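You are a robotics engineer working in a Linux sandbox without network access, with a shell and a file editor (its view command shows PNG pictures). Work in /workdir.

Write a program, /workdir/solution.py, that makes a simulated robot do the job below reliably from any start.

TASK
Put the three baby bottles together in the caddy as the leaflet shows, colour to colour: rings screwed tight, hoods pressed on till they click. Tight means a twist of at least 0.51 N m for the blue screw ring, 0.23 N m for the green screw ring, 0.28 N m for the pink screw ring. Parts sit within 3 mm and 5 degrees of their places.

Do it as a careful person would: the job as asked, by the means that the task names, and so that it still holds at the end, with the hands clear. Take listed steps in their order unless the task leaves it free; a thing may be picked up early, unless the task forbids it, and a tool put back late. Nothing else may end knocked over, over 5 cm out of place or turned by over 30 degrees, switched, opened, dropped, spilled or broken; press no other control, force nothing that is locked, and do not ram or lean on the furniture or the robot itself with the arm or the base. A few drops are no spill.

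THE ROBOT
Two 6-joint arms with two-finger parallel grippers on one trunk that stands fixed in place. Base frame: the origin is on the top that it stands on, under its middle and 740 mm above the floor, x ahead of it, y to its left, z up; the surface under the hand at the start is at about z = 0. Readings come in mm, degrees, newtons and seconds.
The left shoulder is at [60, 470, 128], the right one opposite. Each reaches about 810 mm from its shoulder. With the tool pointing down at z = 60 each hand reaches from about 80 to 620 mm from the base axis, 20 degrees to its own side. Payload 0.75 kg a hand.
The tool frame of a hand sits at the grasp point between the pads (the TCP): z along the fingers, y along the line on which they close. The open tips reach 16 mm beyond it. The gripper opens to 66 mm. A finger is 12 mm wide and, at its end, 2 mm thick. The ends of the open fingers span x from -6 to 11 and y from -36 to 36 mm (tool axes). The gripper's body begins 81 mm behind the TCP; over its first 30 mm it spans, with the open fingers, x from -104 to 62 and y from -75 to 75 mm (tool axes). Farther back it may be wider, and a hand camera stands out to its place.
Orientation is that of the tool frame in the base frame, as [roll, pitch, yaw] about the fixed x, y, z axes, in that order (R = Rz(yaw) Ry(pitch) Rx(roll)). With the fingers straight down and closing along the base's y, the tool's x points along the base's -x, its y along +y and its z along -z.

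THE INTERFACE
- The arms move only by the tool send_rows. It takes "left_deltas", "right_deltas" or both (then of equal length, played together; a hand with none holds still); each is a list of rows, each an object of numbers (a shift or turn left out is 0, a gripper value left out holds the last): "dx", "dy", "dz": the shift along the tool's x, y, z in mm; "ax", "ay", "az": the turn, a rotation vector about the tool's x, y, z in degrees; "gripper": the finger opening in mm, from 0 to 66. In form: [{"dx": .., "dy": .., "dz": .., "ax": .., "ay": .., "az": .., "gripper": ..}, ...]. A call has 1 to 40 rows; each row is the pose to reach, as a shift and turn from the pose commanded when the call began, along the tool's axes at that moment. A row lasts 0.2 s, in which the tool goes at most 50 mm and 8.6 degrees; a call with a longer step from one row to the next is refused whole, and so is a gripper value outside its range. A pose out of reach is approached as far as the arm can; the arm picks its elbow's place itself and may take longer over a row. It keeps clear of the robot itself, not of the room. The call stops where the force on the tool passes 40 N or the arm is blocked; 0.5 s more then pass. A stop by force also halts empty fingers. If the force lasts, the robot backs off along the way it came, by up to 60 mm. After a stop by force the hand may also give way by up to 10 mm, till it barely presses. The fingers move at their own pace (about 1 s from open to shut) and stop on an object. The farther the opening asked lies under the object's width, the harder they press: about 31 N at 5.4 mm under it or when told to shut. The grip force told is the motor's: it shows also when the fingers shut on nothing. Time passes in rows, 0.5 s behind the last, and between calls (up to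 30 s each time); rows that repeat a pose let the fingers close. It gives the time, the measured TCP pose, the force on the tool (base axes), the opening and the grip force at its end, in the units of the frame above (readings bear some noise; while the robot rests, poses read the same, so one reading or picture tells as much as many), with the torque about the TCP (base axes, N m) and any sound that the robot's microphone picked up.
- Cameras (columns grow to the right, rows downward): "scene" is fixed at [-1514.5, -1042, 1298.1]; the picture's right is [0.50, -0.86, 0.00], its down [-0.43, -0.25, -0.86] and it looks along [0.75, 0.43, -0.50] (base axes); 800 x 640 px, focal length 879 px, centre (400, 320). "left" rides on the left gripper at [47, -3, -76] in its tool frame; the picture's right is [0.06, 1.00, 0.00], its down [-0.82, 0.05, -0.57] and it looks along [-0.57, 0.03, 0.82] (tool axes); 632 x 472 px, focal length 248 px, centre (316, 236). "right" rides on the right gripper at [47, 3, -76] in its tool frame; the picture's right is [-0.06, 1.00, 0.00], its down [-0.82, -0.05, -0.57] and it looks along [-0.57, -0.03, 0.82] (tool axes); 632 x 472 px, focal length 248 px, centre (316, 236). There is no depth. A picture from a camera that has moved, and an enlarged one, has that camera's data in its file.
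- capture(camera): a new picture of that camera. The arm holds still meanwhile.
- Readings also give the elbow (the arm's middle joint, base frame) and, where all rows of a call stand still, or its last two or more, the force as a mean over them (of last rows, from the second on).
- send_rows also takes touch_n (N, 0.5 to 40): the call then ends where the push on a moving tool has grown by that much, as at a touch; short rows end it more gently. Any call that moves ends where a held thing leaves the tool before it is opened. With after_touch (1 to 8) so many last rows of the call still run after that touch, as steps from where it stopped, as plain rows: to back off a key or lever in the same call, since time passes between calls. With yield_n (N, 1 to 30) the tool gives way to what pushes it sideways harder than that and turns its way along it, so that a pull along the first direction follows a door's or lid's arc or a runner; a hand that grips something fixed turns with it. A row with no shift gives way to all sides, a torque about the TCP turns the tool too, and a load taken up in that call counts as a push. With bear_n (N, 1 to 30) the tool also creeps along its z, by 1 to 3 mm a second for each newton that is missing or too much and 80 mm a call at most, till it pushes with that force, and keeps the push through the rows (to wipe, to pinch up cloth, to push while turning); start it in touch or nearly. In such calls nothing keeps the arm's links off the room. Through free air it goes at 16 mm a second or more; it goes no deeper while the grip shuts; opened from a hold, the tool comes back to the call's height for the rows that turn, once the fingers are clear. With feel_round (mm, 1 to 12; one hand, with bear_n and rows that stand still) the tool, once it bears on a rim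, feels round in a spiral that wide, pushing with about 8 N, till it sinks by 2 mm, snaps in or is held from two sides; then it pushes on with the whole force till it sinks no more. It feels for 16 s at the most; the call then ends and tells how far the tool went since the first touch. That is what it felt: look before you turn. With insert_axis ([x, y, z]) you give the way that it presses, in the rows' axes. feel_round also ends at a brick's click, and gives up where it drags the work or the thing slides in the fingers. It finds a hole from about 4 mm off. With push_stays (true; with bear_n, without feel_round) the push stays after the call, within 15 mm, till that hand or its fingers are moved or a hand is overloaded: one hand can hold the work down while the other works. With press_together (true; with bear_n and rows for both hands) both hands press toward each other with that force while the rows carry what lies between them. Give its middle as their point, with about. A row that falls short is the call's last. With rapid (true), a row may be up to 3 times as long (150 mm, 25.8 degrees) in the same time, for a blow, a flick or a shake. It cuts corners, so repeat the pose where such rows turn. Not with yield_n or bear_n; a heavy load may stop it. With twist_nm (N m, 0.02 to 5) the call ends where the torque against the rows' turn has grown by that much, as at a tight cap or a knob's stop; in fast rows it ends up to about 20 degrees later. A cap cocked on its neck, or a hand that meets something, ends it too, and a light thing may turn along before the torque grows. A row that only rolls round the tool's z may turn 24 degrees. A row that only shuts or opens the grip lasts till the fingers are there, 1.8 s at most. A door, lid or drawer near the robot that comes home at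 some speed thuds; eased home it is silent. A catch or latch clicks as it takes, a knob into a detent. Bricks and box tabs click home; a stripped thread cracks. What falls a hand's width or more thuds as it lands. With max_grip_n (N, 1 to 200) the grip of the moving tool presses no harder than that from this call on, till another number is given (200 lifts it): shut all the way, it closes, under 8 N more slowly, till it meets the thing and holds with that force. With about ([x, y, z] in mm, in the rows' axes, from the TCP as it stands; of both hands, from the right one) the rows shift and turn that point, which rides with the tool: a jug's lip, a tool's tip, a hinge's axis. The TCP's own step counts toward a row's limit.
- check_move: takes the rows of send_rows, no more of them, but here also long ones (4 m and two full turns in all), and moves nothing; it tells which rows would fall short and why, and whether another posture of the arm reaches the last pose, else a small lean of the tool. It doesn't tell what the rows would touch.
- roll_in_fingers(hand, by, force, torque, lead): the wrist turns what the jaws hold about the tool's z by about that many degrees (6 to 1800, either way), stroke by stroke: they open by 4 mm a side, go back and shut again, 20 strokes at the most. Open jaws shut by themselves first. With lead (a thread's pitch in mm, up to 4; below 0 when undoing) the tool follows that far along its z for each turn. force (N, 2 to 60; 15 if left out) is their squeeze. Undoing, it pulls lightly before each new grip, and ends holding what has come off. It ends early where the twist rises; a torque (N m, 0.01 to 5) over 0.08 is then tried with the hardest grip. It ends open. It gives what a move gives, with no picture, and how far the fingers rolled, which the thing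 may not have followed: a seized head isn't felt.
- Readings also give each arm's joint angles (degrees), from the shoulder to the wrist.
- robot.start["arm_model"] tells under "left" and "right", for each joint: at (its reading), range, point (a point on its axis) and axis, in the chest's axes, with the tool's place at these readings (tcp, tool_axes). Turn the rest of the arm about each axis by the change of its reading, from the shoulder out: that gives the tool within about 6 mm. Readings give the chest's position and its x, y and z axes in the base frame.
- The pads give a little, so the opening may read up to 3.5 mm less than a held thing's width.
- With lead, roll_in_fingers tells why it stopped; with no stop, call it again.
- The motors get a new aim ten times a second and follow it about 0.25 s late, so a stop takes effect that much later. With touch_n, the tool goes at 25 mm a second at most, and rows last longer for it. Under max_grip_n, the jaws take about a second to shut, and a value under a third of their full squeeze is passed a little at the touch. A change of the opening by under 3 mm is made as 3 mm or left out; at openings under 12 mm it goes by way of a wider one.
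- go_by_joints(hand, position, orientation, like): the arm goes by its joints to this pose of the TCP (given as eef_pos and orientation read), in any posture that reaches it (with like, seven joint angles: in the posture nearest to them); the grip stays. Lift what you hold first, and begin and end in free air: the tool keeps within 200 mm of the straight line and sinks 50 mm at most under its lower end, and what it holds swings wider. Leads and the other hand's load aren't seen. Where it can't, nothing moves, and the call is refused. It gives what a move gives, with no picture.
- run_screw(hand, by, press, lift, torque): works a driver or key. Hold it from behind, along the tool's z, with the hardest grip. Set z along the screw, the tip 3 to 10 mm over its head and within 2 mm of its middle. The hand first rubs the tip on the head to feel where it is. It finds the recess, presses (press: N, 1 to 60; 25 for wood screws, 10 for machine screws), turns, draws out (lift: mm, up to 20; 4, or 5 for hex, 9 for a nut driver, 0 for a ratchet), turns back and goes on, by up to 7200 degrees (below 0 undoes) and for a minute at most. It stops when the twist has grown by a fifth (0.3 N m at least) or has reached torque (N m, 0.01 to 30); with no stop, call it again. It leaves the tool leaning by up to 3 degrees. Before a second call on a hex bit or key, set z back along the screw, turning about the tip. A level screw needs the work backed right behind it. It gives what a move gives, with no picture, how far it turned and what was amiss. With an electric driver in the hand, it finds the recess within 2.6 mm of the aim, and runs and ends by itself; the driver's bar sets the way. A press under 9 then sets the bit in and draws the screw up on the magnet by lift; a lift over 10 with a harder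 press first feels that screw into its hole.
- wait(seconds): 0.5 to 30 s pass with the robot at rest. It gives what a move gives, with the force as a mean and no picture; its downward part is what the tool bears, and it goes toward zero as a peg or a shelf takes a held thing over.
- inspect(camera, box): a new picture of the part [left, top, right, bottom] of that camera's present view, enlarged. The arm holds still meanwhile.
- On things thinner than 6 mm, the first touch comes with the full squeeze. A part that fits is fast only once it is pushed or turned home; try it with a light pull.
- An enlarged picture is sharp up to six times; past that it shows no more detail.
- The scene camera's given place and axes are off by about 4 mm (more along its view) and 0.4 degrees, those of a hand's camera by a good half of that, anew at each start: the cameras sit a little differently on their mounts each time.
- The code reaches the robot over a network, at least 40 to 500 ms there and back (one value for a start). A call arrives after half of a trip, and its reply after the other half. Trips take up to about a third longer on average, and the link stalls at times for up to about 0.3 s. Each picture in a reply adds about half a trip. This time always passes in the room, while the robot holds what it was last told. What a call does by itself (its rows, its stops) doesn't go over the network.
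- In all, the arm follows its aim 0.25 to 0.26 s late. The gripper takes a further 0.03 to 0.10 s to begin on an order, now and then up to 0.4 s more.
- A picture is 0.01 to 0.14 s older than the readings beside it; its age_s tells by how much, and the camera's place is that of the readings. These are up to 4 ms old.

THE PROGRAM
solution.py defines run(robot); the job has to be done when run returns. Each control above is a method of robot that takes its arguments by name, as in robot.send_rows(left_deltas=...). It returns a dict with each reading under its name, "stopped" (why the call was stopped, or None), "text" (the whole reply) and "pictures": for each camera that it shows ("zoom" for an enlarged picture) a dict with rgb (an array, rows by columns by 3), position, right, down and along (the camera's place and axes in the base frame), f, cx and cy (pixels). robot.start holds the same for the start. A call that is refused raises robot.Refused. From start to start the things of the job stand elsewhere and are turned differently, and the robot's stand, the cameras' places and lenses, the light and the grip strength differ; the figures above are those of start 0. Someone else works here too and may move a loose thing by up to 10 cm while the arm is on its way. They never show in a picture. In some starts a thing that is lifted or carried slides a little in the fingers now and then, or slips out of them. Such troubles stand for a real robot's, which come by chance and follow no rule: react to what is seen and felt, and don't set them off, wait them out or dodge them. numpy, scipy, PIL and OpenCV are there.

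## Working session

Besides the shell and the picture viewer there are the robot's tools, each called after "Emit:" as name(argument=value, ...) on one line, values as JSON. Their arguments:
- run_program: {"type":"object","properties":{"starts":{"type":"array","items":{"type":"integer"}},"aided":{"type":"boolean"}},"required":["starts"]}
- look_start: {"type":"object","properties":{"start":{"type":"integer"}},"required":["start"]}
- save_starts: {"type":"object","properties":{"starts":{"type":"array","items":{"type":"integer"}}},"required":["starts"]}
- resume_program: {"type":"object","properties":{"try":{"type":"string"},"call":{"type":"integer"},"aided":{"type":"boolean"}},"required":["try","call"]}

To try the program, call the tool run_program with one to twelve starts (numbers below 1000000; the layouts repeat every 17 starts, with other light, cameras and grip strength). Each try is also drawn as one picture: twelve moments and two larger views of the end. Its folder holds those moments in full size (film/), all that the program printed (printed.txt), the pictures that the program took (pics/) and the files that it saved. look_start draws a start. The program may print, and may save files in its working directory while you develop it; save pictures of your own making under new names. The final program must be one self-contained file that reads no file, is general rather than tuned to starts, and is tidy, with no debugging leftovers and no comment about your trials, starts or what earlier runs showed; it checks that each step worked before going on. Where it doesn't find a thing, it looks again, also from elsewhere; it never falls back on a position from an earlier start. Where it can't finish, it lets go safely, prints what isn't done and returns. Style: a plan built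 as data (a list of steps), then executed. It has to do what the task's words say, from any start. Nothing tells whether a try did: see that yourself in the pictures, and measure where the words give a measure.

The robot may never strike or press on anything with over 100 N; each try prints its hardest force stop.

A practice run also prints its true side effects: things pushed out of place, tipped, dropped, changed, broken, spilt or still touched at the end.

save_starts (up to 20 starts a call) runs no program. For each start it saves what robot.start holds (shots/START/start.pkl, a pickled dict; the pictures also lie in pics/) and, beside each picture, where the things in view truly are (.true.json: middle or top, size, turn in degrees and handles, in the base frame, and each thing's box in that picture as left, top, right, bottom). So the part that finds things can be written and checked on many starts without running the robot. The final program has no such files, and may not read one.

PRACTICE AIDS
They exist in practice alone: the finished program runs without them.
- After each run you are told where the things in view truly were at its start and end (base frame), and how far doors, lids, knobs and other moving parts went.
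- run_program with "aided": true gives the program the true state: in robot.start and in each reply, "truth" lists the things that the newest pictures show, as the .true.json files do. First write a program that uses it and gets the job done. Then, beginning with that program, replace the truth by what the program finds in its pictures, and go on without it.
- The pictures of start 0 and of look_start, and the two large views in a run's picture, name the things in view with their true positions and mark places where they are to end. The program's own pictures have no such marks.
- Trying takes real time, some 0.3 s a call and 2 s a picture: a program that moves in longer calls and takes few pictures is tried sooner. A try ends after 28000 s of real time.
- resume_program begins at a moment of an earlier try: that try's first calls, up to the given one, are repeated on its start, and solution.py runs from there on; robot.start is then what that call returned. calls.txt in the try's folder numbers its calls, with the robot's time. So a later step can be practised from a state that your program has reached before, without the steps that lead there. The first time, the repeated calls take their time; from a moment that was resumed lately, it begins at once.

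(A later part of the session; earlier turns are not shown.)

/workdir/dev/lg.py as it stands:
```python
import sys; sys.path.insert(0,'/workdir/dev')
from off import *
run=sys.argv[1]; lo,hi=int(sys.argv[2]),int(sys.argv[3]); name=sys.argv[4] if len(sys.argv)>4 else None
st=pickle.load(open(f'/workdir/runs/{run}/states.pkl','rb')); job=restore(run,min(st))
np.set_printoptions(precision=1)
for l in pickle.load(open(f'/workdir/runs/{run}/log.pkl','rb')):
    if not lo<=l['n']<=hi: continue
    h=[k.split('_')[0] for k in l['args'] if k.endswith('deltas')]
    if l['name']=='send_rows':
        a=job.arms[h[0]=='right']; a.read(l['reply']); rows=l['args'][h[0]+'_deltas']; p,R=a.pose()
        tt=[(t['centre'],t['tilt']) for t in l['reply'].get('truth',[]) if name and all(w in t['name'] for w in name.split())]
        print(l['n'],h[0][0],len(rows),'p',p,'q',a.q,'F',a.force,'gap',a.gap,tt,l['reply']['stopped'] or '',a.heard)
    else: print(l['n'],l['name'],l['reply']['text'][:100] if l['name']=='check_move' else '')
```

Emit:
run_program(starts=[119,131,125,127,132,122], aided=true)

```text
start 119: the program ran to its end; ended at 997 s after 548 calls; force stops 0; side effects: none; picture: runs/046_start119/film.png
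truly, at the start (base frame, mm): bottle caddy middle [179.0, 64.0, 17.0], turned -94.0 degrees; blue baby bottle middle [404.0, -413.0, 53.0], turned -61.0 degrees; bottle teat middle [111.0, 308.0, 20.0], turned -172.0 degrees; green baby bottle middle [567.0, -233.0, 53.0], turned -55.0 degrees; bottle teat middle [437.0, 55.0, 20.0], turned -22.0 degrees; pink baby bottle middle [398.0, -95.0, 53.0], turned 84.0 degrees; bottle teat middle [416.0, 457.0, 20.0], turned 168.0 degrees; blue screw ring middle [321.0, 123.0, 8.0], turned -83.0 degrees; blue bottle hood middle [328.0, -192.0, 26.0], turned 133.0 degrees; green screw ring middle [330.0, 293.0, 8.0], turned 136.0 degrees; green bottle hood middle [241.0, -318.0, 26.0], turned 53.0 degrees; pink screw ring middle [215.0, 333.0, 8.0], turned -87.0 degrees; pink bottle hood middle [88.0, -339.0, 26.0], turned -56.0 degrees; baby bottle leaflet middle [641.0, 96.0, 133.0], turned -94.0 degrees
truly, at the end (base frame, mm): bottle caddy middle [178.0, 69.0, 17.0], turned -94.0 degrees; blue baby bottle middle [185.0, 154.0, 63.0], turned -101.0 degrees; bottle teat middle [184.0, 154.0, 132.0], turned 147.0 degrees; green baby bottle middle [178.0, 69.0, 63.0], turned -65.0 degrees; bottle teat middle [177.0, 69.0, 132.0], turned -154.0 degrees; pink baby bottle middle [172.0, -15.0, 63.0], turned 36.0 degrees; bottle teat middle [172.0, -14.0, 132.0], turned -19.0 degrees; blue screw ring middle [185.0, 154.0, 113.0], turned 0.0 degrees; blue bottle hood middle [328.0, -192.0, 26.0], turned 133.0 degrees; green screw ring middle [178.0, 69.0, 113.0], turned -112.0 degrees; green bottle hood middle [241.0, -318.0, 26.0], turned 53.0 degrees; pink screw ring middle [172.0, -15.0, 113.0], turned 52.0 degrees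; pink bottle hood middle [88.0, -339.0, 26.0], turned -56.0 degrees; baby bottle leaflet middle [641.0, 96.0, 133.0], turned -94.0 degrees
.....................................................................................................................................................................................................................................................................................................................................................................................................................................................................................................................................................................................................................................................................................................................................................................................................................................................................................................................................................................................................................................................................................................................................................................................................................................................................................................................................................................................................................................................................................................................................................................................................................................................................................................................................................................................................................................................................................................................................................................................................................................................................................................................................................................................................
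RESULT 13 calls 548 real 1645 ['6@222 teat does not sit in its place', '6@238 teat is not in the fingers', '6@255 teat is not in the fingers', '11@441 pink cup is not where it was', '13@540 and can take the blue hood to its place', '13@543 and can take the blue hood to its place', '13@545 and can take the blue hood to its place', '13@548 and can take the blue hood to its place']

start 131: the program ran to its end; ended at 854 s after 536 calls; force stops 0; side effects: none; picture: runs/046_start131/film.png
truly, at the start (base frame, mm): bottle caddy middle [265.0, -31.0, 17.0], turned 172.0 degrees; blue baby bottle middle [429.0, -331.0, 53.0], turned -79.0 degrees; bottle teat middle [153.0, 334.0, 20.0], turned -179.0 degrees; green baby bottle middle [330.0, -265.0, 53.0], turned -90.0 degrees; bottle teat middle [454.0, 394.0, 20.0], turned 71.0 degrees; pink baby bottle middle [240.0, -346.0, 53.0], turned -125.0 degrees; bottle teat middle [202.0, 108.0, 20.0], turned -33.0 degrees; blue screw ring middle [326.0, 84.0, 8.0], turned -79.0 degrees; blue bottle hood middle [344.0, -173.0, 26.0], turned -83.0 degrees; green screw ring middle [439.0, 235.0, 8.0], turned -7.0 degrees; pink screw ring middle [240.0, 286.0, 8.0], turned -75.0 degrees; pink bottle hood middle [367.0, -470.0, 26.0], turned -98.0 degrees; baby bottle leaflet middle [632.0, 2.0, 133.0], turned -84.0 degrees
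truly, at the end (base frame, mm): bottle caddy middle [264.0, -34.0, 17.0], turned 170.0 degrees; blue baby bottle middle [347.0, -49.0, 63.0], turned 170.0 degrees; bottle teat middle [265.0, -34.0, 132.0], turned -155.0 degrees; green baby bottle middle [264.0, -34.0, 63.0], turned -167.0 degrees; bottle teat middle [181.0, -21.0, 132.0], turned -159.0 degrees; pink baby bottle middle [181.0, -20.0, 63.0], turned 8.0 degrees; blue screw ring middle [347.0, -49.0, 113.0], turned -81.0 degrees; blue bottle hood middle [347.0, -49.0, 135.0], turned -95.0 degrees; green screw ring middle [264.0, -34.0, 113.0], turned -50.0 degrees; green bottle hood middle [193.0, -468.0, 26.0], turned 86.0 degrees; pink screw ring middle [181.0, -20.0, 113.0], turned 59.0 degrees; pink bottle hood middle [367.0, -470.0, 26.0], turned -98.0 degrees; baby bottle leaflet middle [632.0, 2.0, 133.0], turned -84.0 degrees
..............................................................................................................................................................................................................................................................................................................................................................................................................................................................................................................................................................................................................................................................................................................................................................................................................................................................................................................................................................................................................................................................................................................................................................................................................................................................................................................................................................................................................................................................................................................................................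..........................................................................................................................................................................................................................................................................................................................................................................................................................................................................................................................................................................................................................................................................................................................................................................
RESULT 15 calls 536 real 1549 ['8@300 blue ring is not tight', '15@529 and can take the green hood to its place', '15@532 and can take the green hood to its place', '15@534 and can take the green hood to its place', '15@536 and can take the green hood to its place']

start 125: the program ran to its end; ended at 672 s after 400 calls; force stops 0; side effects: none; picture: runs/046_start125/film.png
truly, at the start (base frame, mm): bottle caddy middle [195.0, 26.0, 17.0], turned -13.0 degrees; blue baby bottle middle [288.0, -187.0, 53.0], turned 160.0 degrees; bottle teat middle [97.0, 305.0, 20.0], turned -95.0 degrees; green baby bottle middle [322.0, -86.0, 53.0], turned -101.0 degrees; bottle teat middle [432.0, 434.0, 20.0], turned -22.0 degrees; pink baby bottle middle [230.0, -85.0, 53.0], turned 168.0 degrees; bottle teat middle [115.0, 141.0, 20.0], turned -78.0 degrees; blue screw ring middle [344.0, 363.0, 8.0], turned -40.0 degrees; blue bottle hood middle [197.0, 143.0, 26.0], turned 103.0 degrees; green screw ring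 middle [369.0, 124.0, 8.0], turned -7.0 degrees; green bottle hood middle [152.0, -266.0, 26.0], turned 47.0 degrees; pink screw ring middle [287.0, 169.0, 8.0], turned 9.0 degrees; pink bottle hood middle [108.0, -149.0, 26.0], turned 94.0 degrees; baby bottle leaflet middle [575.0, 49.0, 133.0], turned -101.0 degrees
truly, at the end (base frame, mm): bottle caddy middle [195.0, 19.0, 17.0], turned -13.0 degrees; blue baby bottle middle [113.0, 39.0, 63.0], turned -150.0 degrees; bottle teat middle [196.0, 17.0, 133.0], turned -29.0 degrees; green baby bottle middle [196.0, 18.0, 63.0], turned -92.0 degrees; bottle teat middle [277.0, 0.0, 133.0], turned -84.0 degrees; pink baby bottle middle [277.0, -1.0, 63.0], turned 146.0 degrees; bottle teat middle [113.0, 39.0, 132.0], turned -101.0 degrees; blue screw ring middle [113.0, 39.0, 113.0], turned 161.0 degrees; blue bottle hood middle [197.0, 143.0, 26.0], turned 103.0 degrees; green screw ring middle [369.0, 124.0, 8.0], turned -7.0 degrees; green bottle hood middle [152.0, -266.0, 26.0], turned 47.0 degrees; pink screw ring middle [287.0, 169.0, 8.0], turned 9.0 degrees; pink bottle hood middle [108.0, -149.0, 26.0], turned 94.0 degrees; baby bottle leaflet middle [575.0, 49.0, 133.0], turned -101.0 degrees
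......................................................................................................................................................................................................................................................................................................................................................................................................................................................................................................................................................................................................................................................................................................................................................................................................................................................................................................................................................................................................................................................................................................................................................................................................................................................................................................................................................................................................................................................................................................................................................................................................................................................................................................................................................................................................................................................................................................................................................................................................................................................................................................................................................................................................................................................................................................................................................................................................................
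RESULT 8 calls 400 real 1285 ['8@271 blue ring is not in the fingers', '8@278 blue cup is not where it was', '8@351 blue ring is not tight', '8@400 blue ring is not tight']

start 127: the program ran to its end; ended at 1048 s after 718 calls; force stops 0; side effects: none; picture: runs/046_start127/film.png
truly, at the start (base frame, mm): bottle caddy middle [191.0, -36.0, 17.0], turned 21.0 degrees; blue baby bottle middle [186.0, -220.0, 53.0], turned 80.0 degrees; bottle teat middle [399.0, 19.0, 20.0], turned -14.0 degrees; green baby bottle middle [377.0, -104.0, 53.0], turned 134.0 degrees; bottle teat middle [377.0, 528.0, 20.0], turned -21.0 degrees; pink baby bottle middle [157.0, -364.0, 53.0], turned 44.0 degrees; bottle teat middle [223.0, 390.0, 20.0], turned 0.0 degrees; blue screw ring middle [303.0, 288.0, 8.0], turned 6.0 degrees; blue bottle hood middle [210.0, 164.0, 26.0], turned -117.0 degrees; green screw ring middle [212.0, 296.0, 8.0], turned -103.0 degrees; green bottle hood middle [306.0, -291.0, 26.0], turned 94.0 degrees; pink screw ring middle [407.0, 214.0, 8.0], turned 68.0 degrees; pink bottle hood middle [506.0, -252.0, 26.0], turned 108.0 degrees; baby bottle leaflet middle [608.0, 52.0, 133.0], turned -84.0 degrees
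truly, at the end (base frame, mm): bottle caddy middle [192.0, -38.0, 17.0], turned 19.0 degrees; blue baby bottle middle [113.0, -65.0, 63.0], turned -61.0 degrees; bottle teat middle [113.0, -64.0, 132.0], turned -136.0 degrees; green baby bottle middle [192.0, -38.0, 63.0], turned 105.0 degrees; bottle teat middle [272.0, -11.0, 132.0], turned 87.0 degrees; pink baby bottle middle [272.0, -10.0, 63.0], turned 169.0 degrees; blue screw ring middle [113.0, -65.0, 113.0], turned 23.0 degrees; blue bottle hood middle [113.0, -65.0, 135.0], turned -43.0 degrees; green screw ring middle [192.0, -38.0, 113.0], turned 40.0 degrees; green bottle hood middle [192.0, -38.0, 135.0], turned -172.0 degrees; pink screw ring middle [272.0, -10.0, 113.0], turned 67.0 degrees; pink bottle hood middle [272.0, -10.0, 135.0], turned 104.0 degrees
......................................................................................................................................................................................................................................................................................................................................................................................................................................................................................................................................................................................................................................................................................................................................................................................................................................................................................................................................................................................................................................................................................................................................................................................................................................................................................................................................................................................................................................................................................................................................................................................................................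.........................................................................................................................................................................................................................................................................................................................................................................................................................................................................................................................................................................................................................................................................................................................................................................................
RESULT DONE calls 718 real 1972 ['8@254 blue ring is not in the fingers', '8@323 blue ring is not tight', '8@333 blue ring is not in the fingers', '12@522 pink ring is not tight']

start 132: the program ran to its end; ended at 873 s after 581 calls; force stops 0; side effects: none; picture: runs/046_start132/film.png
truly, at the start (base frame, mm): bottle caddy middle [204.0, 47.0, 17.0], turned -21.0 degrees; blue baby bottle middle [283.0, -308.0, 53.0], turned -162.0 degrees; bottle teat middle [162.0, 235.0, 20.0], turned 166.0 degrees; green baby bottle middle [263.0, -187.0, 53.0], turned -17.0 degrees; bottle teat middle [239.0, 344.0, 20.0], turned -116.0 degrees; pink baby bottle middle [511.0, -331.0, 53.0], turned 70.0 degrees; bottle teat middle [353.0, 456.0, 20.0], turned 84.0 degrees; blue screw ring middle [414.0, 131.0, 8.0], turned 5.0 degrees; blue bottle hood middle [357.0, -121.0, 26.0], turned 53.0 degrees; green screw ring middle [236.0, 198.0, 8.0], turned 34.0 degrees; green bottle hood middle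 [122.0, -274.0, 26.0], turned 126.0 degrees; pink screw ring middle [427.0, 211.0, 8.0], turned 81.0 degrees; pink bottle hood middle [430.0, 41.0, 26.0], turned -51.0 degrees; baby bottle leaflet middle [605.0, 73.0, 133.0], turned -90.0 degrees
truly, at the end (base frame, mm): bottle caddy middle [203.0, 48.0, 17.0], turned -20.0 degrees; blue baby bottle middle [124.0, 77.0, 63.0], turned 159.0 degrees; green baby bottle middle [204.0, 48.0, 63.0], turned -87.0 degrees; pink baby bottle middle [282.0, 18.0, 63.0], turned 41.0 degrees; blue screw ring middle [124.0, 77.0, 113.0], turned -166.0 degrees; blue bottle hood middle [124.0, 77.0, 135.0], turned -39.0 degrees; green bottle hood middle [204.0, 48.0, 135.0], turned 82.0 degrees; pink screw ring middle [282.0, 18.0, 113.0], turned 155.0 degrees; pink bottle hood middle [282.0, 18.0, 135.0], turned -20.0 degrees
..........................................................................................................................................................................................................................................................................................................................................................................................................................................................................................................................................................................................................................................................................................................................................................................................................................................................................................................................................................................................................................................................................................................................................................................................................................................................................................................................................................................................................................................................................................................................................................................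......................................................................................................................................................................................................................................................................................................................................................................................................................................................................................................................................................................................................................................................................................................................................................................................................................................................................................................................................................................................
RESULT DONE calls 581 real 1596 []

start 122: the program ran to its end; ended at 1096 s after 598 calls; force stops 0; side effects: none; picture: runs/046_start122/film.png
truly, at the start (base frame, mm): bottle caddy middle [273.0, -8.0, 17.0], turned -1.0 degrees; blue baby bottle middle [278.0, -378.0, 53.0], turned 47.0 degrees; bottle teat middle [429.0, 282.0, 20.0], turned 145.0 degrees; green baby bottle middle [383.0, -159.0, 53.0], turned -60.0 degrees; bottle teat middle [219.0, 300.0, 20.0], turned 3.0 degrees; pink baby bottle middle [52.0, -313.0, 53.0], turned 37.0 degrees; bottle teat middle [175.0, 386.0, 20.0], turned -20.0 degrees; blue screw ring middle [417.0, 101.0, 8.0], turned -160.0 degrees; blue bottle hood middle [289.0, -166.0, 26.0], turned 155.0 degrees; green screw ring middle [284.0, 135.0, 8.0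], turned 54.0 degrees; green bottle hood middle [365.0, -418.0, 26.0], turned 71.0 degrees; pink screw ring middle [328.0, 219.0, 8.0], turned 153.0 degrees; pink bottle hood middle [565.0, -250.0, 26.0], turned 148.0 degrees; baby bottle leaflet middle [611.0, 34.0, 133.0], turned -93.0 degrees
truly, at the end (base frame, mm): bottle caddy middle [272.0, -11.0, 17.0], turned -2.0 degrees; blue baby bottle middle [188.0, -7.0, 63.0], turned 26.0 degrees; bottle teat middle [272.0, -11.0, 132.0], turned 36.0 degrees; green baby bottle middle [272.0, -11.0, 63.0], turned -119.0 degrees; bottle teat middle [188.0, -8.0, 132.0], turned -86.0 degrees; pink baby bottle middle [355.0, -14.0, 63.0], turned -135.0 degrees; bottle teat middle [356.0, -14.0, 132.0], turned 10.0 degrees; blue screw ring middle [188.0, -7.0, 113.0], turned -59.0 degrees; blue bottle hood middle [188.0, -7.0, 135.0], turned 172.0 degrees; green screw ring middle [272.0, -11.0, 113.0], turned 136.0 degrees; green bottle hood middle [272.0, -11.0, 135.0], turned -176.0 degrees; pink screw ring middle [355.0, -14.0, 113.0], turned 162.0 degrees; pink bottle hood middle [355.0, -14.0, 135.0], turned 29.0 degrees
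................................................................................................................................................................................................................................................................................................................................................................................................................................................................................................................................................................................................................................................................................................................................................................................................................................................................................................................................................................................................................................................................................................................................................................................................................................................................................................................................................................................................................................................................................................................................................................................................................................................................................................................................................................................................................................................................................................................................................................................................................................................................................................................................................................................................................................................................................................................................................................................................................................................................................................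................................................................
RESULT DONE calls 598 real 1746 []
```

```bash
cd /workdir; sed -n '/^== 8 /,/^Traceback/p' runs/046_start125/printed.txt | cut -c1-200
```

```text
== 8 tighten ['ring', 'blue'] n=246 real 667
  [246] screwing left lean 30 250.0..140.0 wedge 250.0 [ 0.97 -0.24  0.  ]
  [249] fit ring locate sup 0.88 seen 0.91 d [-0.  -0.3 -0. ] -> [111.5  43.  119. ] tilt 0.1 | [113.0, 43.0, 119.0] yaw 20.0 tilt 0
TROUBLE 271 the blue ring is not in the fingers
  [274] screwing left lean -40 80.0..40.0 wedge 80.0 [ 0.97 -0.24  0.  ]
  [278] fit ring locate sup 0.36 seen 1.00 d [-1.  -3.4  0. ] -> [110.6  39.5 115.4] tilt 0.1 | [109.0, 28.0, 118.0] yaw 44.0 tilt 7
TROUBLE 278 the blue cup is not where it was
  [285] screwing left lean -20 40.0..-10.0 wedge 30.0 [ 0.97 -0.22  0.  ]
  [289] fit ring locate sup 0.77 seen 1.00 d [0.7 4.4 0.3] -> [107.   28.2 115.6] tilt 0.0 | [109.0, 28.0, 118.0] yaw 44.0 tilt 7
  [333] wrench push [ -0.  -0. -15.] T [-0.39 -0.34  0.05] Tz -0.13 F [ 0.9 -1.   8.1] 8 ringz 114.0 rel 322 byaw -73.0 tilt 6 cad [194.0, 20.0] -13.0 
  [334] wrench push [  5.  -1. -20.] T [-0.29 -0.17  0.08] Tz -0.11 F [-13.4  16.9  14.4] 26 ringz 116.0 rel 322 byaw -73.0 tilt 11 cad [194.0, 20.0] -13.0 
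  [335] wrench push [  5.  -1. -20.] T [-0.12  0.26  0.49] Tz 0.36 F [-13.   19.3  16.4] 28 ringz 116.0 rel 320 byaw -73.0 tilt 11 cad [194.0, 20.0] -13.0 
  [336] wrench push [  5.  -1. -20.] T [-0.1  0.1  0.6] Tz 0.44 F [-12.9  20.5  15.8] 29 ringz 115.0 rel 318 byaw -74.0 tilt 11 cad [194.0, 20.0] -13.0 
  [337] wrench push [  5.  -1. -20.] T [0.02 0.26 0.75] Tz 0.64 F [-14.2  21.9  16.5] 31 ringz 115.0 rel 317 byaw -75.0 tilt 11 cad [194.0, 19.0] -13.0 
  [338] wrench push [  5.  -1. -20.] T [ 0.15 -0.11  0.5 ] Tz 0.49 F [-14.   22.5  16.5] 31 ringz 115.0 rel 317 byaw -77.0 tilt 11 cad [194.0, 19.0] -13.0 
  [339] wrench push [  5.  -1. -20.] T [ 0.18 -0.06  0.7 ] Tz 0.67 F [-13.6  23.   15.5] 31 ringz 115.0 rel 316 byaw -79.0 tilt 11 cad [195.0, 19.0] -13.0 
  [340] wrench push [  5.  -1. -20.] T [ 0.31 -0.06  0.51] Tz 0.59 F [-12.6  23.1  16.8] 31 ringz 115.0 rel 315 byaw -80.0 tilt 11 cad [195.0, 19.0] -13.0 
  [341] wrench push [  5.  -1. -20.] T [0.35 0.05 0.61] Tz 0.70 F [-13.4  24.7  16.4] 33 ringz 115.0 rel 315 byaw -82.0 tilt 11 cad [195.0, 19.0] -13.0 
  [342] wrench push [  5.  -1. -20.] T [ 0.41 -0.12  0.57] Tz 0.70 F [-14.4  23.3  16.4] 32 ringz 115.0 rel 316 byaw -84.0 tilt 11 cad [195.0, 19.0] -13.0 
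  [343] wrench push [  5.  -1. -20.] T [0.53 0.16 0.45] Tz 0.67 F [-11.2  20.5  17.8] 29 ringz 115.0 rel 315 byaw -85.0 tilt 11 cad [195.0, 19.0] -13.0 
  [344] wrench push [ -0.  -0. -12.] T [ 0.7   0.51 -0.17] Tz 0.10 F [ 3.5 -8.1 11.1] 14 ringz 114.0 rel 315 byaw -84.0 tilt 5 cad [195.0, 19.0] -13.0 
  [351] fit ring locate sup 0.85 seen 1.00 d [ 4.1 10.6 -0.3] -> [110.7  39.1 112.7] tilt 0.3 | [113.0, 38.0, 113.0] yaw -126.0 tilt 0
  [351] fit ring check_top sup 0.85 seen 0.76 d [-0.5  0.1 -0.7] -> [110.6  38.9 112.3] tilt 0.1 | [113.0, 38.0, 113.0] yaw -126.0 tilt 0
TROUBLE 351 the blue ring is not tight
  [354] screwing left lean -40 80.0..50.0 wedge 80.0 [ 0.97 -0.22  0.  ]
  [358] fit ring locate sup 0.64 seen 1.00 d [ 0.6 -0.9 -0.1] -> [111.5  38.1 112.9] tilt 0.2 | [113.0, 38.0, 113.0] yaw -126.0 tilt 0
  [382] wrench push [ -0.  -0. -15.] T [-0.18 -0.37  0.04] Tz -0.22 F [ 2.1 -6.  11. ] 13 ringz 113.0 rel 315 byaw -141.0 tilt 0 cad [195.0, 19.0] -13.0 
  [383] wrench push [  5.  -1. -20.] T [-0.12 -0.97  0.35] Tz -0.35 F [-11.7  15.5  15.3] 25 ringz 115.0 rel 314 byaw -140.0 tilt 12 cad [195.0, 19.0] -13.0 
  [384] wrench push [  5.  -1. -20.] T [-0.06 -0.78  0.56] Tz -0.07 F [-12.3  16.6  16.7] 27 ringz 115.0 rel 314 byaw -140.0 tilt 12 cad [195.0, 19.0] -13.0 
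  [385] wrench push [  5.  -1. -20.] T [-0.09 -0.54  0.43] Tz -0.04 F [-11.8  16.1  16.9] 26 ringz 115.0 rel 314 byaw -140.0 tilt 12 cad [195.0, 19.0] -13.0 
  [386] wrench push [  5.  -1. -20.] T [-0.09 -0.77  0.84] Tz 0.12 F [-13.3  15.6  17.2] 27 ringz 115.0 rel 314 byaw -140.0 tilt 13 cad [195.0, 19.0] -13.0 
  [387] wrench push [  5.  -1. -20.] T [ 0.05 -0.56  0.59] Tz 0.13 F [-12.2  15.5  16.4] 26 ringz 115.0 rel 313 byaw -140.0 tilt 13 cad [195.0, 19.0] -13.0 
  [388] wrench push [  5.  -1. -20.] T [ 0.18 -0.55  0.65] Tz 0.24 F [-12.4  17.5  17.8] 28 ringz 116.0 rel 313 byaw -142.0 tilt 13 cad [195.0, 19.0] -13.0 
  [389] wrench push [  5.  -1. -20.] T [ 0.08 -0.42  0.59] Tz 0.22 F [-12.4  16.8  19.4] 29 ringz 116.0 rel 312 byaw -143.0 tilt 13 cad [195.0, 19.0] -13.0 
  [390] wrench push [  5.  -1. -20.] T [ 0.04 -0.46  0.62] Tz 0.20 F [-12.4  15.3  17.1] 26 ringz 116.0 rel 311 byaw -145.0 tilt 13 cad [195.0, 19.0] -13.0 
  [391] wrench push [  5.  -1. -20.] T [ 0.11 -0.47  0.67] Tz 0.27 F [-12.3  15.5  18.5] 27 ringz 116.0 rel 311 byaw -147.0 tilt 13 cad [195.0, 19.0] -13.0 
  [392] wrench push [  5.  -1. -20.] T [ 0.11 -0.46  0.58] Tz 0.22 F [-12.3  13.2  18.9] 26 ringz 116.0 rel 310 byaw -148.0 tilt 13 cad [195.0, 19.0] -13.0 
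  [393] wrench push [ -0.  -0. -12.] T [-0.29  0.26 -0.12] Tz -0.06 F [  5.  -12.4   5.1] 14 ringz 113.0 rel 311 byaw -150.0 tilt 0 cad [195.0, 19.0] -13.0 
  [400] fit ring locate sup 0.88 seen 1.00 d [-0.7  0.7 -0.1] -> [110.8  38.8 112.9] tilt 0.2 | [113.0, 39.0, 113.0] yaw 161.0 tilt 0
  [400] fit ring check_top sup 0.95 seen 0.77 d [-0.2  0.5 -0. ] -> [110.8  39.  113. ] tilt 0.6 | [113.0, 39.0, 113.0] yaw 161.0 tilt 0
TROUBLE 400 the blue ring is not tight
TROUBLE the blue ring is not tight
Traceback (most recent call last):
```

```bash
cd /workdir; sed -n '/^== 8 /,/^== 9 /p' runs/046_start127/printed.txt | cut -c1-200;  python3 dev/lg.py 046_start125 262 272 "blue ring" | cut -c1-200
```

```text
== 8 tighten ['ring', 'blue'] n=244 real 593
  [244] screwing right lean -30 390.0..280.0 wedge 310.0 [0.94 0.35 0.  ]
  [250] fit ring locate sup 0.63 seen 1.00 d [-0.3 -0.1 -0.2] -> [111.3 -67.6 118.8] tilt 0.1 | [112.0, -66.0, 119.0] yaw 26.0 tilt 0
TROUBLE 254 the blue ring is not in the fingers
  [257] screwing right lean -30 390.0..280.0 wedge 310.0 [0.94 0.35 0.  ]
  [260] fit ring locate sup 0.66 seen 1.00 d [ 0.7  0.1 -0.3] -> [112.1 -67.4 118.7] tilt 0.1 | [112.0, -66.0, 119.0] yaw 27.0 tilt 0
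  [303] wrench push [ -0.  -0. -15.] T [ 0.41 -0.16 -0.12] Tz 0.09 F [-0.6 -2.3  8.3] 9 ringz 113.0 rel 96 byaw 41.0 tilt 1 cad [191.0, -36.0] 21.0 
  [304] wrench push [  5.   2. -20.] T [ 0.39 -0.5   0.01] Tz 0.37 F [-11.4 -11.8  14. ] 22 ringz 115.0 rel 98 byaw 41.0 tilt 12 cad [191.0, -36.0] 21.0 
  [305] wrench push [  5.   2. -20.] T [0.42 0.19 0.3 ] Tz 0.39 F [ 0.4  8.9 12.4] 15 ringz 115.0 rel 94 byaw 41.0 tilt 12 cad [191.0, -36.0] 21.0 
  [306] wrench push [  5.   2. -20.] T [0.33 0.34 0.62] Tz 0.53 F [-0.6  9.9 11.4] 15 ringz 115.0 rel 91 byaw 41.0 tilt 12 cad [191.0, -36.0] 21.0 
  [307] wrench push [  5.   2. -20.] T [0.48 0.05 0.54] Tz 0.64 F [ 0.   9.4 12.1] 15 ringz 115.0 rel 90 byaw 41.0 tilt 12 cad [191.0, -36.0] 21.0 
  [308] wrench push [  5.   2. -20.] T [0.54 0.04 0.56] Tz 0.68 F [-0.3 11.3 11.4] 16 ringz 115.0 rel 88 byaw 40.0 tilt 12 cad [191.0, -36.0] 21.0 
  [309] wrench push [  5.   2. -20.] T [ 0.54 -0.09  0.54] Tz 0.71 F [-0.5  9.9 11.1] 15 ringz 116.0 rel 87 byaw 40.0 tilt 12 cad [191.0, -36.0] 21.0 
  [310] wrench push [  5.   2. -20.] T [ 0.57 -0.17  0.52] Tz 0.73 F [-0.3 10.6 13.4] 17 ringz 116.0 rel 87 byaw 39.0 tilt 12 cad [191.0, -36.0] 21.0 
  [311] wrench push [  5.   2. -20.] T [ 0.58 -0.11  0.54] Tz 0.72 F [-0.6 11.5 11.9] 17 ringz 116.0 rel 87 byaw 39.0 tilt 12 cad [191.0, -36.0] 21.0 
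  [312] wrench push [  5.   2. -20.] T [ 0.62 -0.23  0.56] Tz 0.80 F [ 0.4 10.5 11.4] 16 ringz 116.0 rel 86 byaw 38.0 tilt 13 cad [191.0, -36.0] 21.0 
  [313] wrench push [  5.   2. -20.] T [ 0.66 -0.3   0.64] Tz 0.90 F [ 0.1  9.6 13.6] 17 ringz 116.0 rel 86 byaw 36.0 tilt 13 cad [191.0, -36.0] 21.0 
  [314] wrench push [  5.   2. -20.] T [ 0.61 -0.44  0.64] Tz 0.94 F [ 1.1 10.4 13.2] 17 ringz 116.0 rel 86 byaw 35.0 tilt 13 cad [191.0, -36.0] 21.0 
  [315] wrench push [  5.   2. -20.] T [ 0.48 -0.38  0.59] Tz 0.82 F [ 1.1  8.3 13.8] 16 ringz 117.0 rel 86 byaw 34.0 tilt 13 cad [191.0, -36.0] 21.0 
  [316] wrench push [ -0.  -0. -12.] T [-0.06  0.3   0.07] Tz -0.10 F [ 4.  11.9  6.9] 14 ringz 113.0 rel 86 byaw 35.0 tilt 2 cad [191.0, -36.0] 21.0 
  [323] fit ring locate sup 0.82 seen 1.00 d [ 1.4 -0.  -0.3] -> [113.2 -67.6 112.7] tilt 0.1 | [112.0, -66.0, 113.0] yaw 121.0 tilt 0
  [323] fit ring check_top sup 0.93 seen 0.83 d [-0.3  0.4 -0.8] -> [113.1 -67.1 112.2] tilt 0.1 | [112.0, -66.0, 113.0] yaw 121.0 tilt 0
TROUBLE 323 the blue ring is not tight
  [326] screwing right lean 30 210.0..100.0 wedge 130.0 [0.94 0.35 0.  ]
  [329] fit ring locate sup 0.79 seen 0.98 d [-1.1  2.1 -0.1] -> [112.2 -65.2 112.9] tilt 0.2 | [112.0, -66.0, 113.0] yaw 121.0 tilt 0
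TROUBLE 333 the blue ring is not in the fingers
  [336] screwing right lean 30 210.0..100.0 wedge 130.0 [0.94 0.35 0.  ]
  [339] fit ring locate sup 0.79 seen 0.91 d [ 0.4 -0.4 -0.1] -> [112.6 -65.9 112.9] tilt 0.1 | [112.0, -66.0, 113.0] yaw 120.0 tilt 0
  [352] wrench push [ -0.  -0. -15.] T [ 0.4  -0.33 -0.11] Tz 0.16 F [2.  2.8 8.9] 10 ringz 113.0 rel 86 byaw -35.0 tilt 2 cad [191.0, -36.0] 21.0 
  [353] wrench push [  5.   2. -20.] T [ 0.55 -0.66 -0.32] Tz 0.24 F [-12.9 -14.5  14.4] 24 ringz 116.0 rel 86 byaw -34.0 tilt 12 cad [192.0, -36.0] 21.0 
  [354] wrench push [  5.   2. -20.] T [0.38 0.07 0.51] Tz 0.57 F [-0.9  2.4 14.3] 15 ringz 115.0 rel 86 byaw -35.0 tilt 12 cad [192.0, -36.0] 21.0 
  [355] wrench push [  5.   2. -20.] T [ 0.41 -0.06  0.51] Tz 0.63 F [ 0.2  4.5 14.3] 15 ringz 115.0 rel 87 byaw -37.0 tilt 12 cad [192.0, -36.0] 21.0 
  [356] wrench push [  5.   2. -20.] T [0.39 0.   0.64] Tz 0.70 F [ 0.5  4.8 14. ] 15 ringz 116.0 rel 86 byaw -39.0 tilt 12 cad [192.0, -36.0] 21.0 
  [357] wrench push [  5.   2. -20.] T [0.41 0.04 0.7 ] Tz 0.74 F [-0.6  7.2 13.2] 15 ringz 115.0 rel 86 byaw -41.0 tilt 13 cad [192.0, -36.0] 21.0 
  [358] wrench push [  5.   2. -20.] T [ 0.55 -0.04  0.65] Tz 0.79 F [ 0.8  7.4 12.4] 14 ringz 115.0 rel 86 byaw -42.0 tilt 13 cad [192.0, -36.0] 21.0 
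  [359] wrench push [  5.   2. -20.] T [0.39 0.02 0.71] Tz 0.74 F [ 0.3  8.1 12.6] 15 ringz 116.0 rel 85 byaw -43.0 tilt 13 cad [192.0, -36.0] 21.0 
  [360] wrench push [  5.   2. -20.] T [ 0.36 -0.1   0.58] Tz 0.67 F [ 1.   8.2 13.1] 15 ringz 116.0 rel 86 byaw -45.0 tilt 13 cad [192.0, -36.0] 21.0 
  [361] wrench push [  5.   2. -20.] T [ 0.42 -0.24  0.79] Tz 0.92 F [ 2.2 10.6 13.4] 17 ringz 116.0 rel 85 byaw -46.0 tilt 14 cad [192.0, -36.0] 21.0 
  [362] wrench push [ -0.  -0. -12.] T [0.07 0.34 0.14] Tz -0.03 F [ 2.9 10.5  6.9] 13 ringz 113.0 rel 84 byaw -46.0 tilt 2 cad [193.0, -37.0] 20.0 
  [368] fit ring locate sup 0.78 seen 1.00 d [ 1.4 -1.6  0. ] -> [114.  -67.7 113. ] tilt 0.1 | [113.0, -67.0, 113.0] yaw 39.0 tilt 0
  [368] fit ring check_top sup 0.96 seen 0.76 d [-0.1 -0.5 -0.1] -> [114.1 -68.  112.9] tilt 1.2 | [113.0, -67.0, 113.0] yaw 39.0 tilt 0
== 9 put ['ring', 'green'] n=368 real 993
262 l 2 p [113.8  39.3 129.3] q [  74.2   32.1   66.7   20.5  103.9 -140.9] F [ 0.7 -1.   0.8] gap 46.2 [([111.0, 43.0, 117.0], 1)]  
263 l 1 p [113.9  39.2 129.3] q [  74.3   32.1   66.7   20.4  103.8 -140.6] F [ 1.5 -5.   1.3] gap 62.1 [([113.0, 42.0, 117.0], 0)]  
264 l 18 p [112.   44.3 129.4] q [ 74.5   1.2 113.2  27.5  41.7 -47.2] F [  4.7 -14.    0.2] gap 62.1 [([113.0, 42.0, 117.0], 0)]  
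265 l 1 p [111.8  44.8 129.6] q [ 74.5   1.  113.4  27.8  41.5 -47.4] F [  3.4 -11.8   0.5] gap 46.2 [([112.0, 40.0, 117.0], 2)]  
266 l 2 p [111.9  44.7 129.6] q [ 74.5   1.  113.5  27.8  41.3 -47.4] F [ 0.7 -0.4  0.3] gap 46.2 [([112.0, 40.0, 117.0], 2)]  
267 l 19 p [114.4  40.2 127.4] q [  74.    32.2   67.1   20.8  103.7 -141.1] F [-1.8 11.1  8. ] gap 46.2 [([112.0, 44.0, 116.0], 1)]  
268 l 2 p [114.4  40.2 127.8] q [  74.    32.2   67.    20.8  103.8 -140.9] F [-1.6  5.8 -0.1] gap 46.2 [([112.0, 44.0, 116.0], 1)]  
269 l 1 p [114.2  40.  128. ] q [  74.1   32.2   67.    20.7  103.8 -140.8] F [ 0.8 -0.1 -0.8] gap 62.4 [([112.0, 43.0, 115.0], 0)]  
270 l 18 p [112.5  44.3 129.2] q [ 74.5   1.2 113.2  27.5  41.6 -47.2] F [  5.9 -13.4   0.4] gap 62.4 [([112.0, 43.0, 115.0], 0)]  
271 l 1 p [113.   45.7 132.1] q [ 74.3   0.5 113.7  27.8  41.3 -47.7] F [ 0.4 -4.1 -1.2] gap 38.1 [([109.0, 28.0, 118.0], 8)]  
272 l 2 p [113.1  45.8 132.3] q [ 74.2   0.4 113.7  28.1  41.3 -48. ] F [-1.4 -1.  -2.8] gap 37.8 [([109.0, 28.0, 118.0], 7)]  
```

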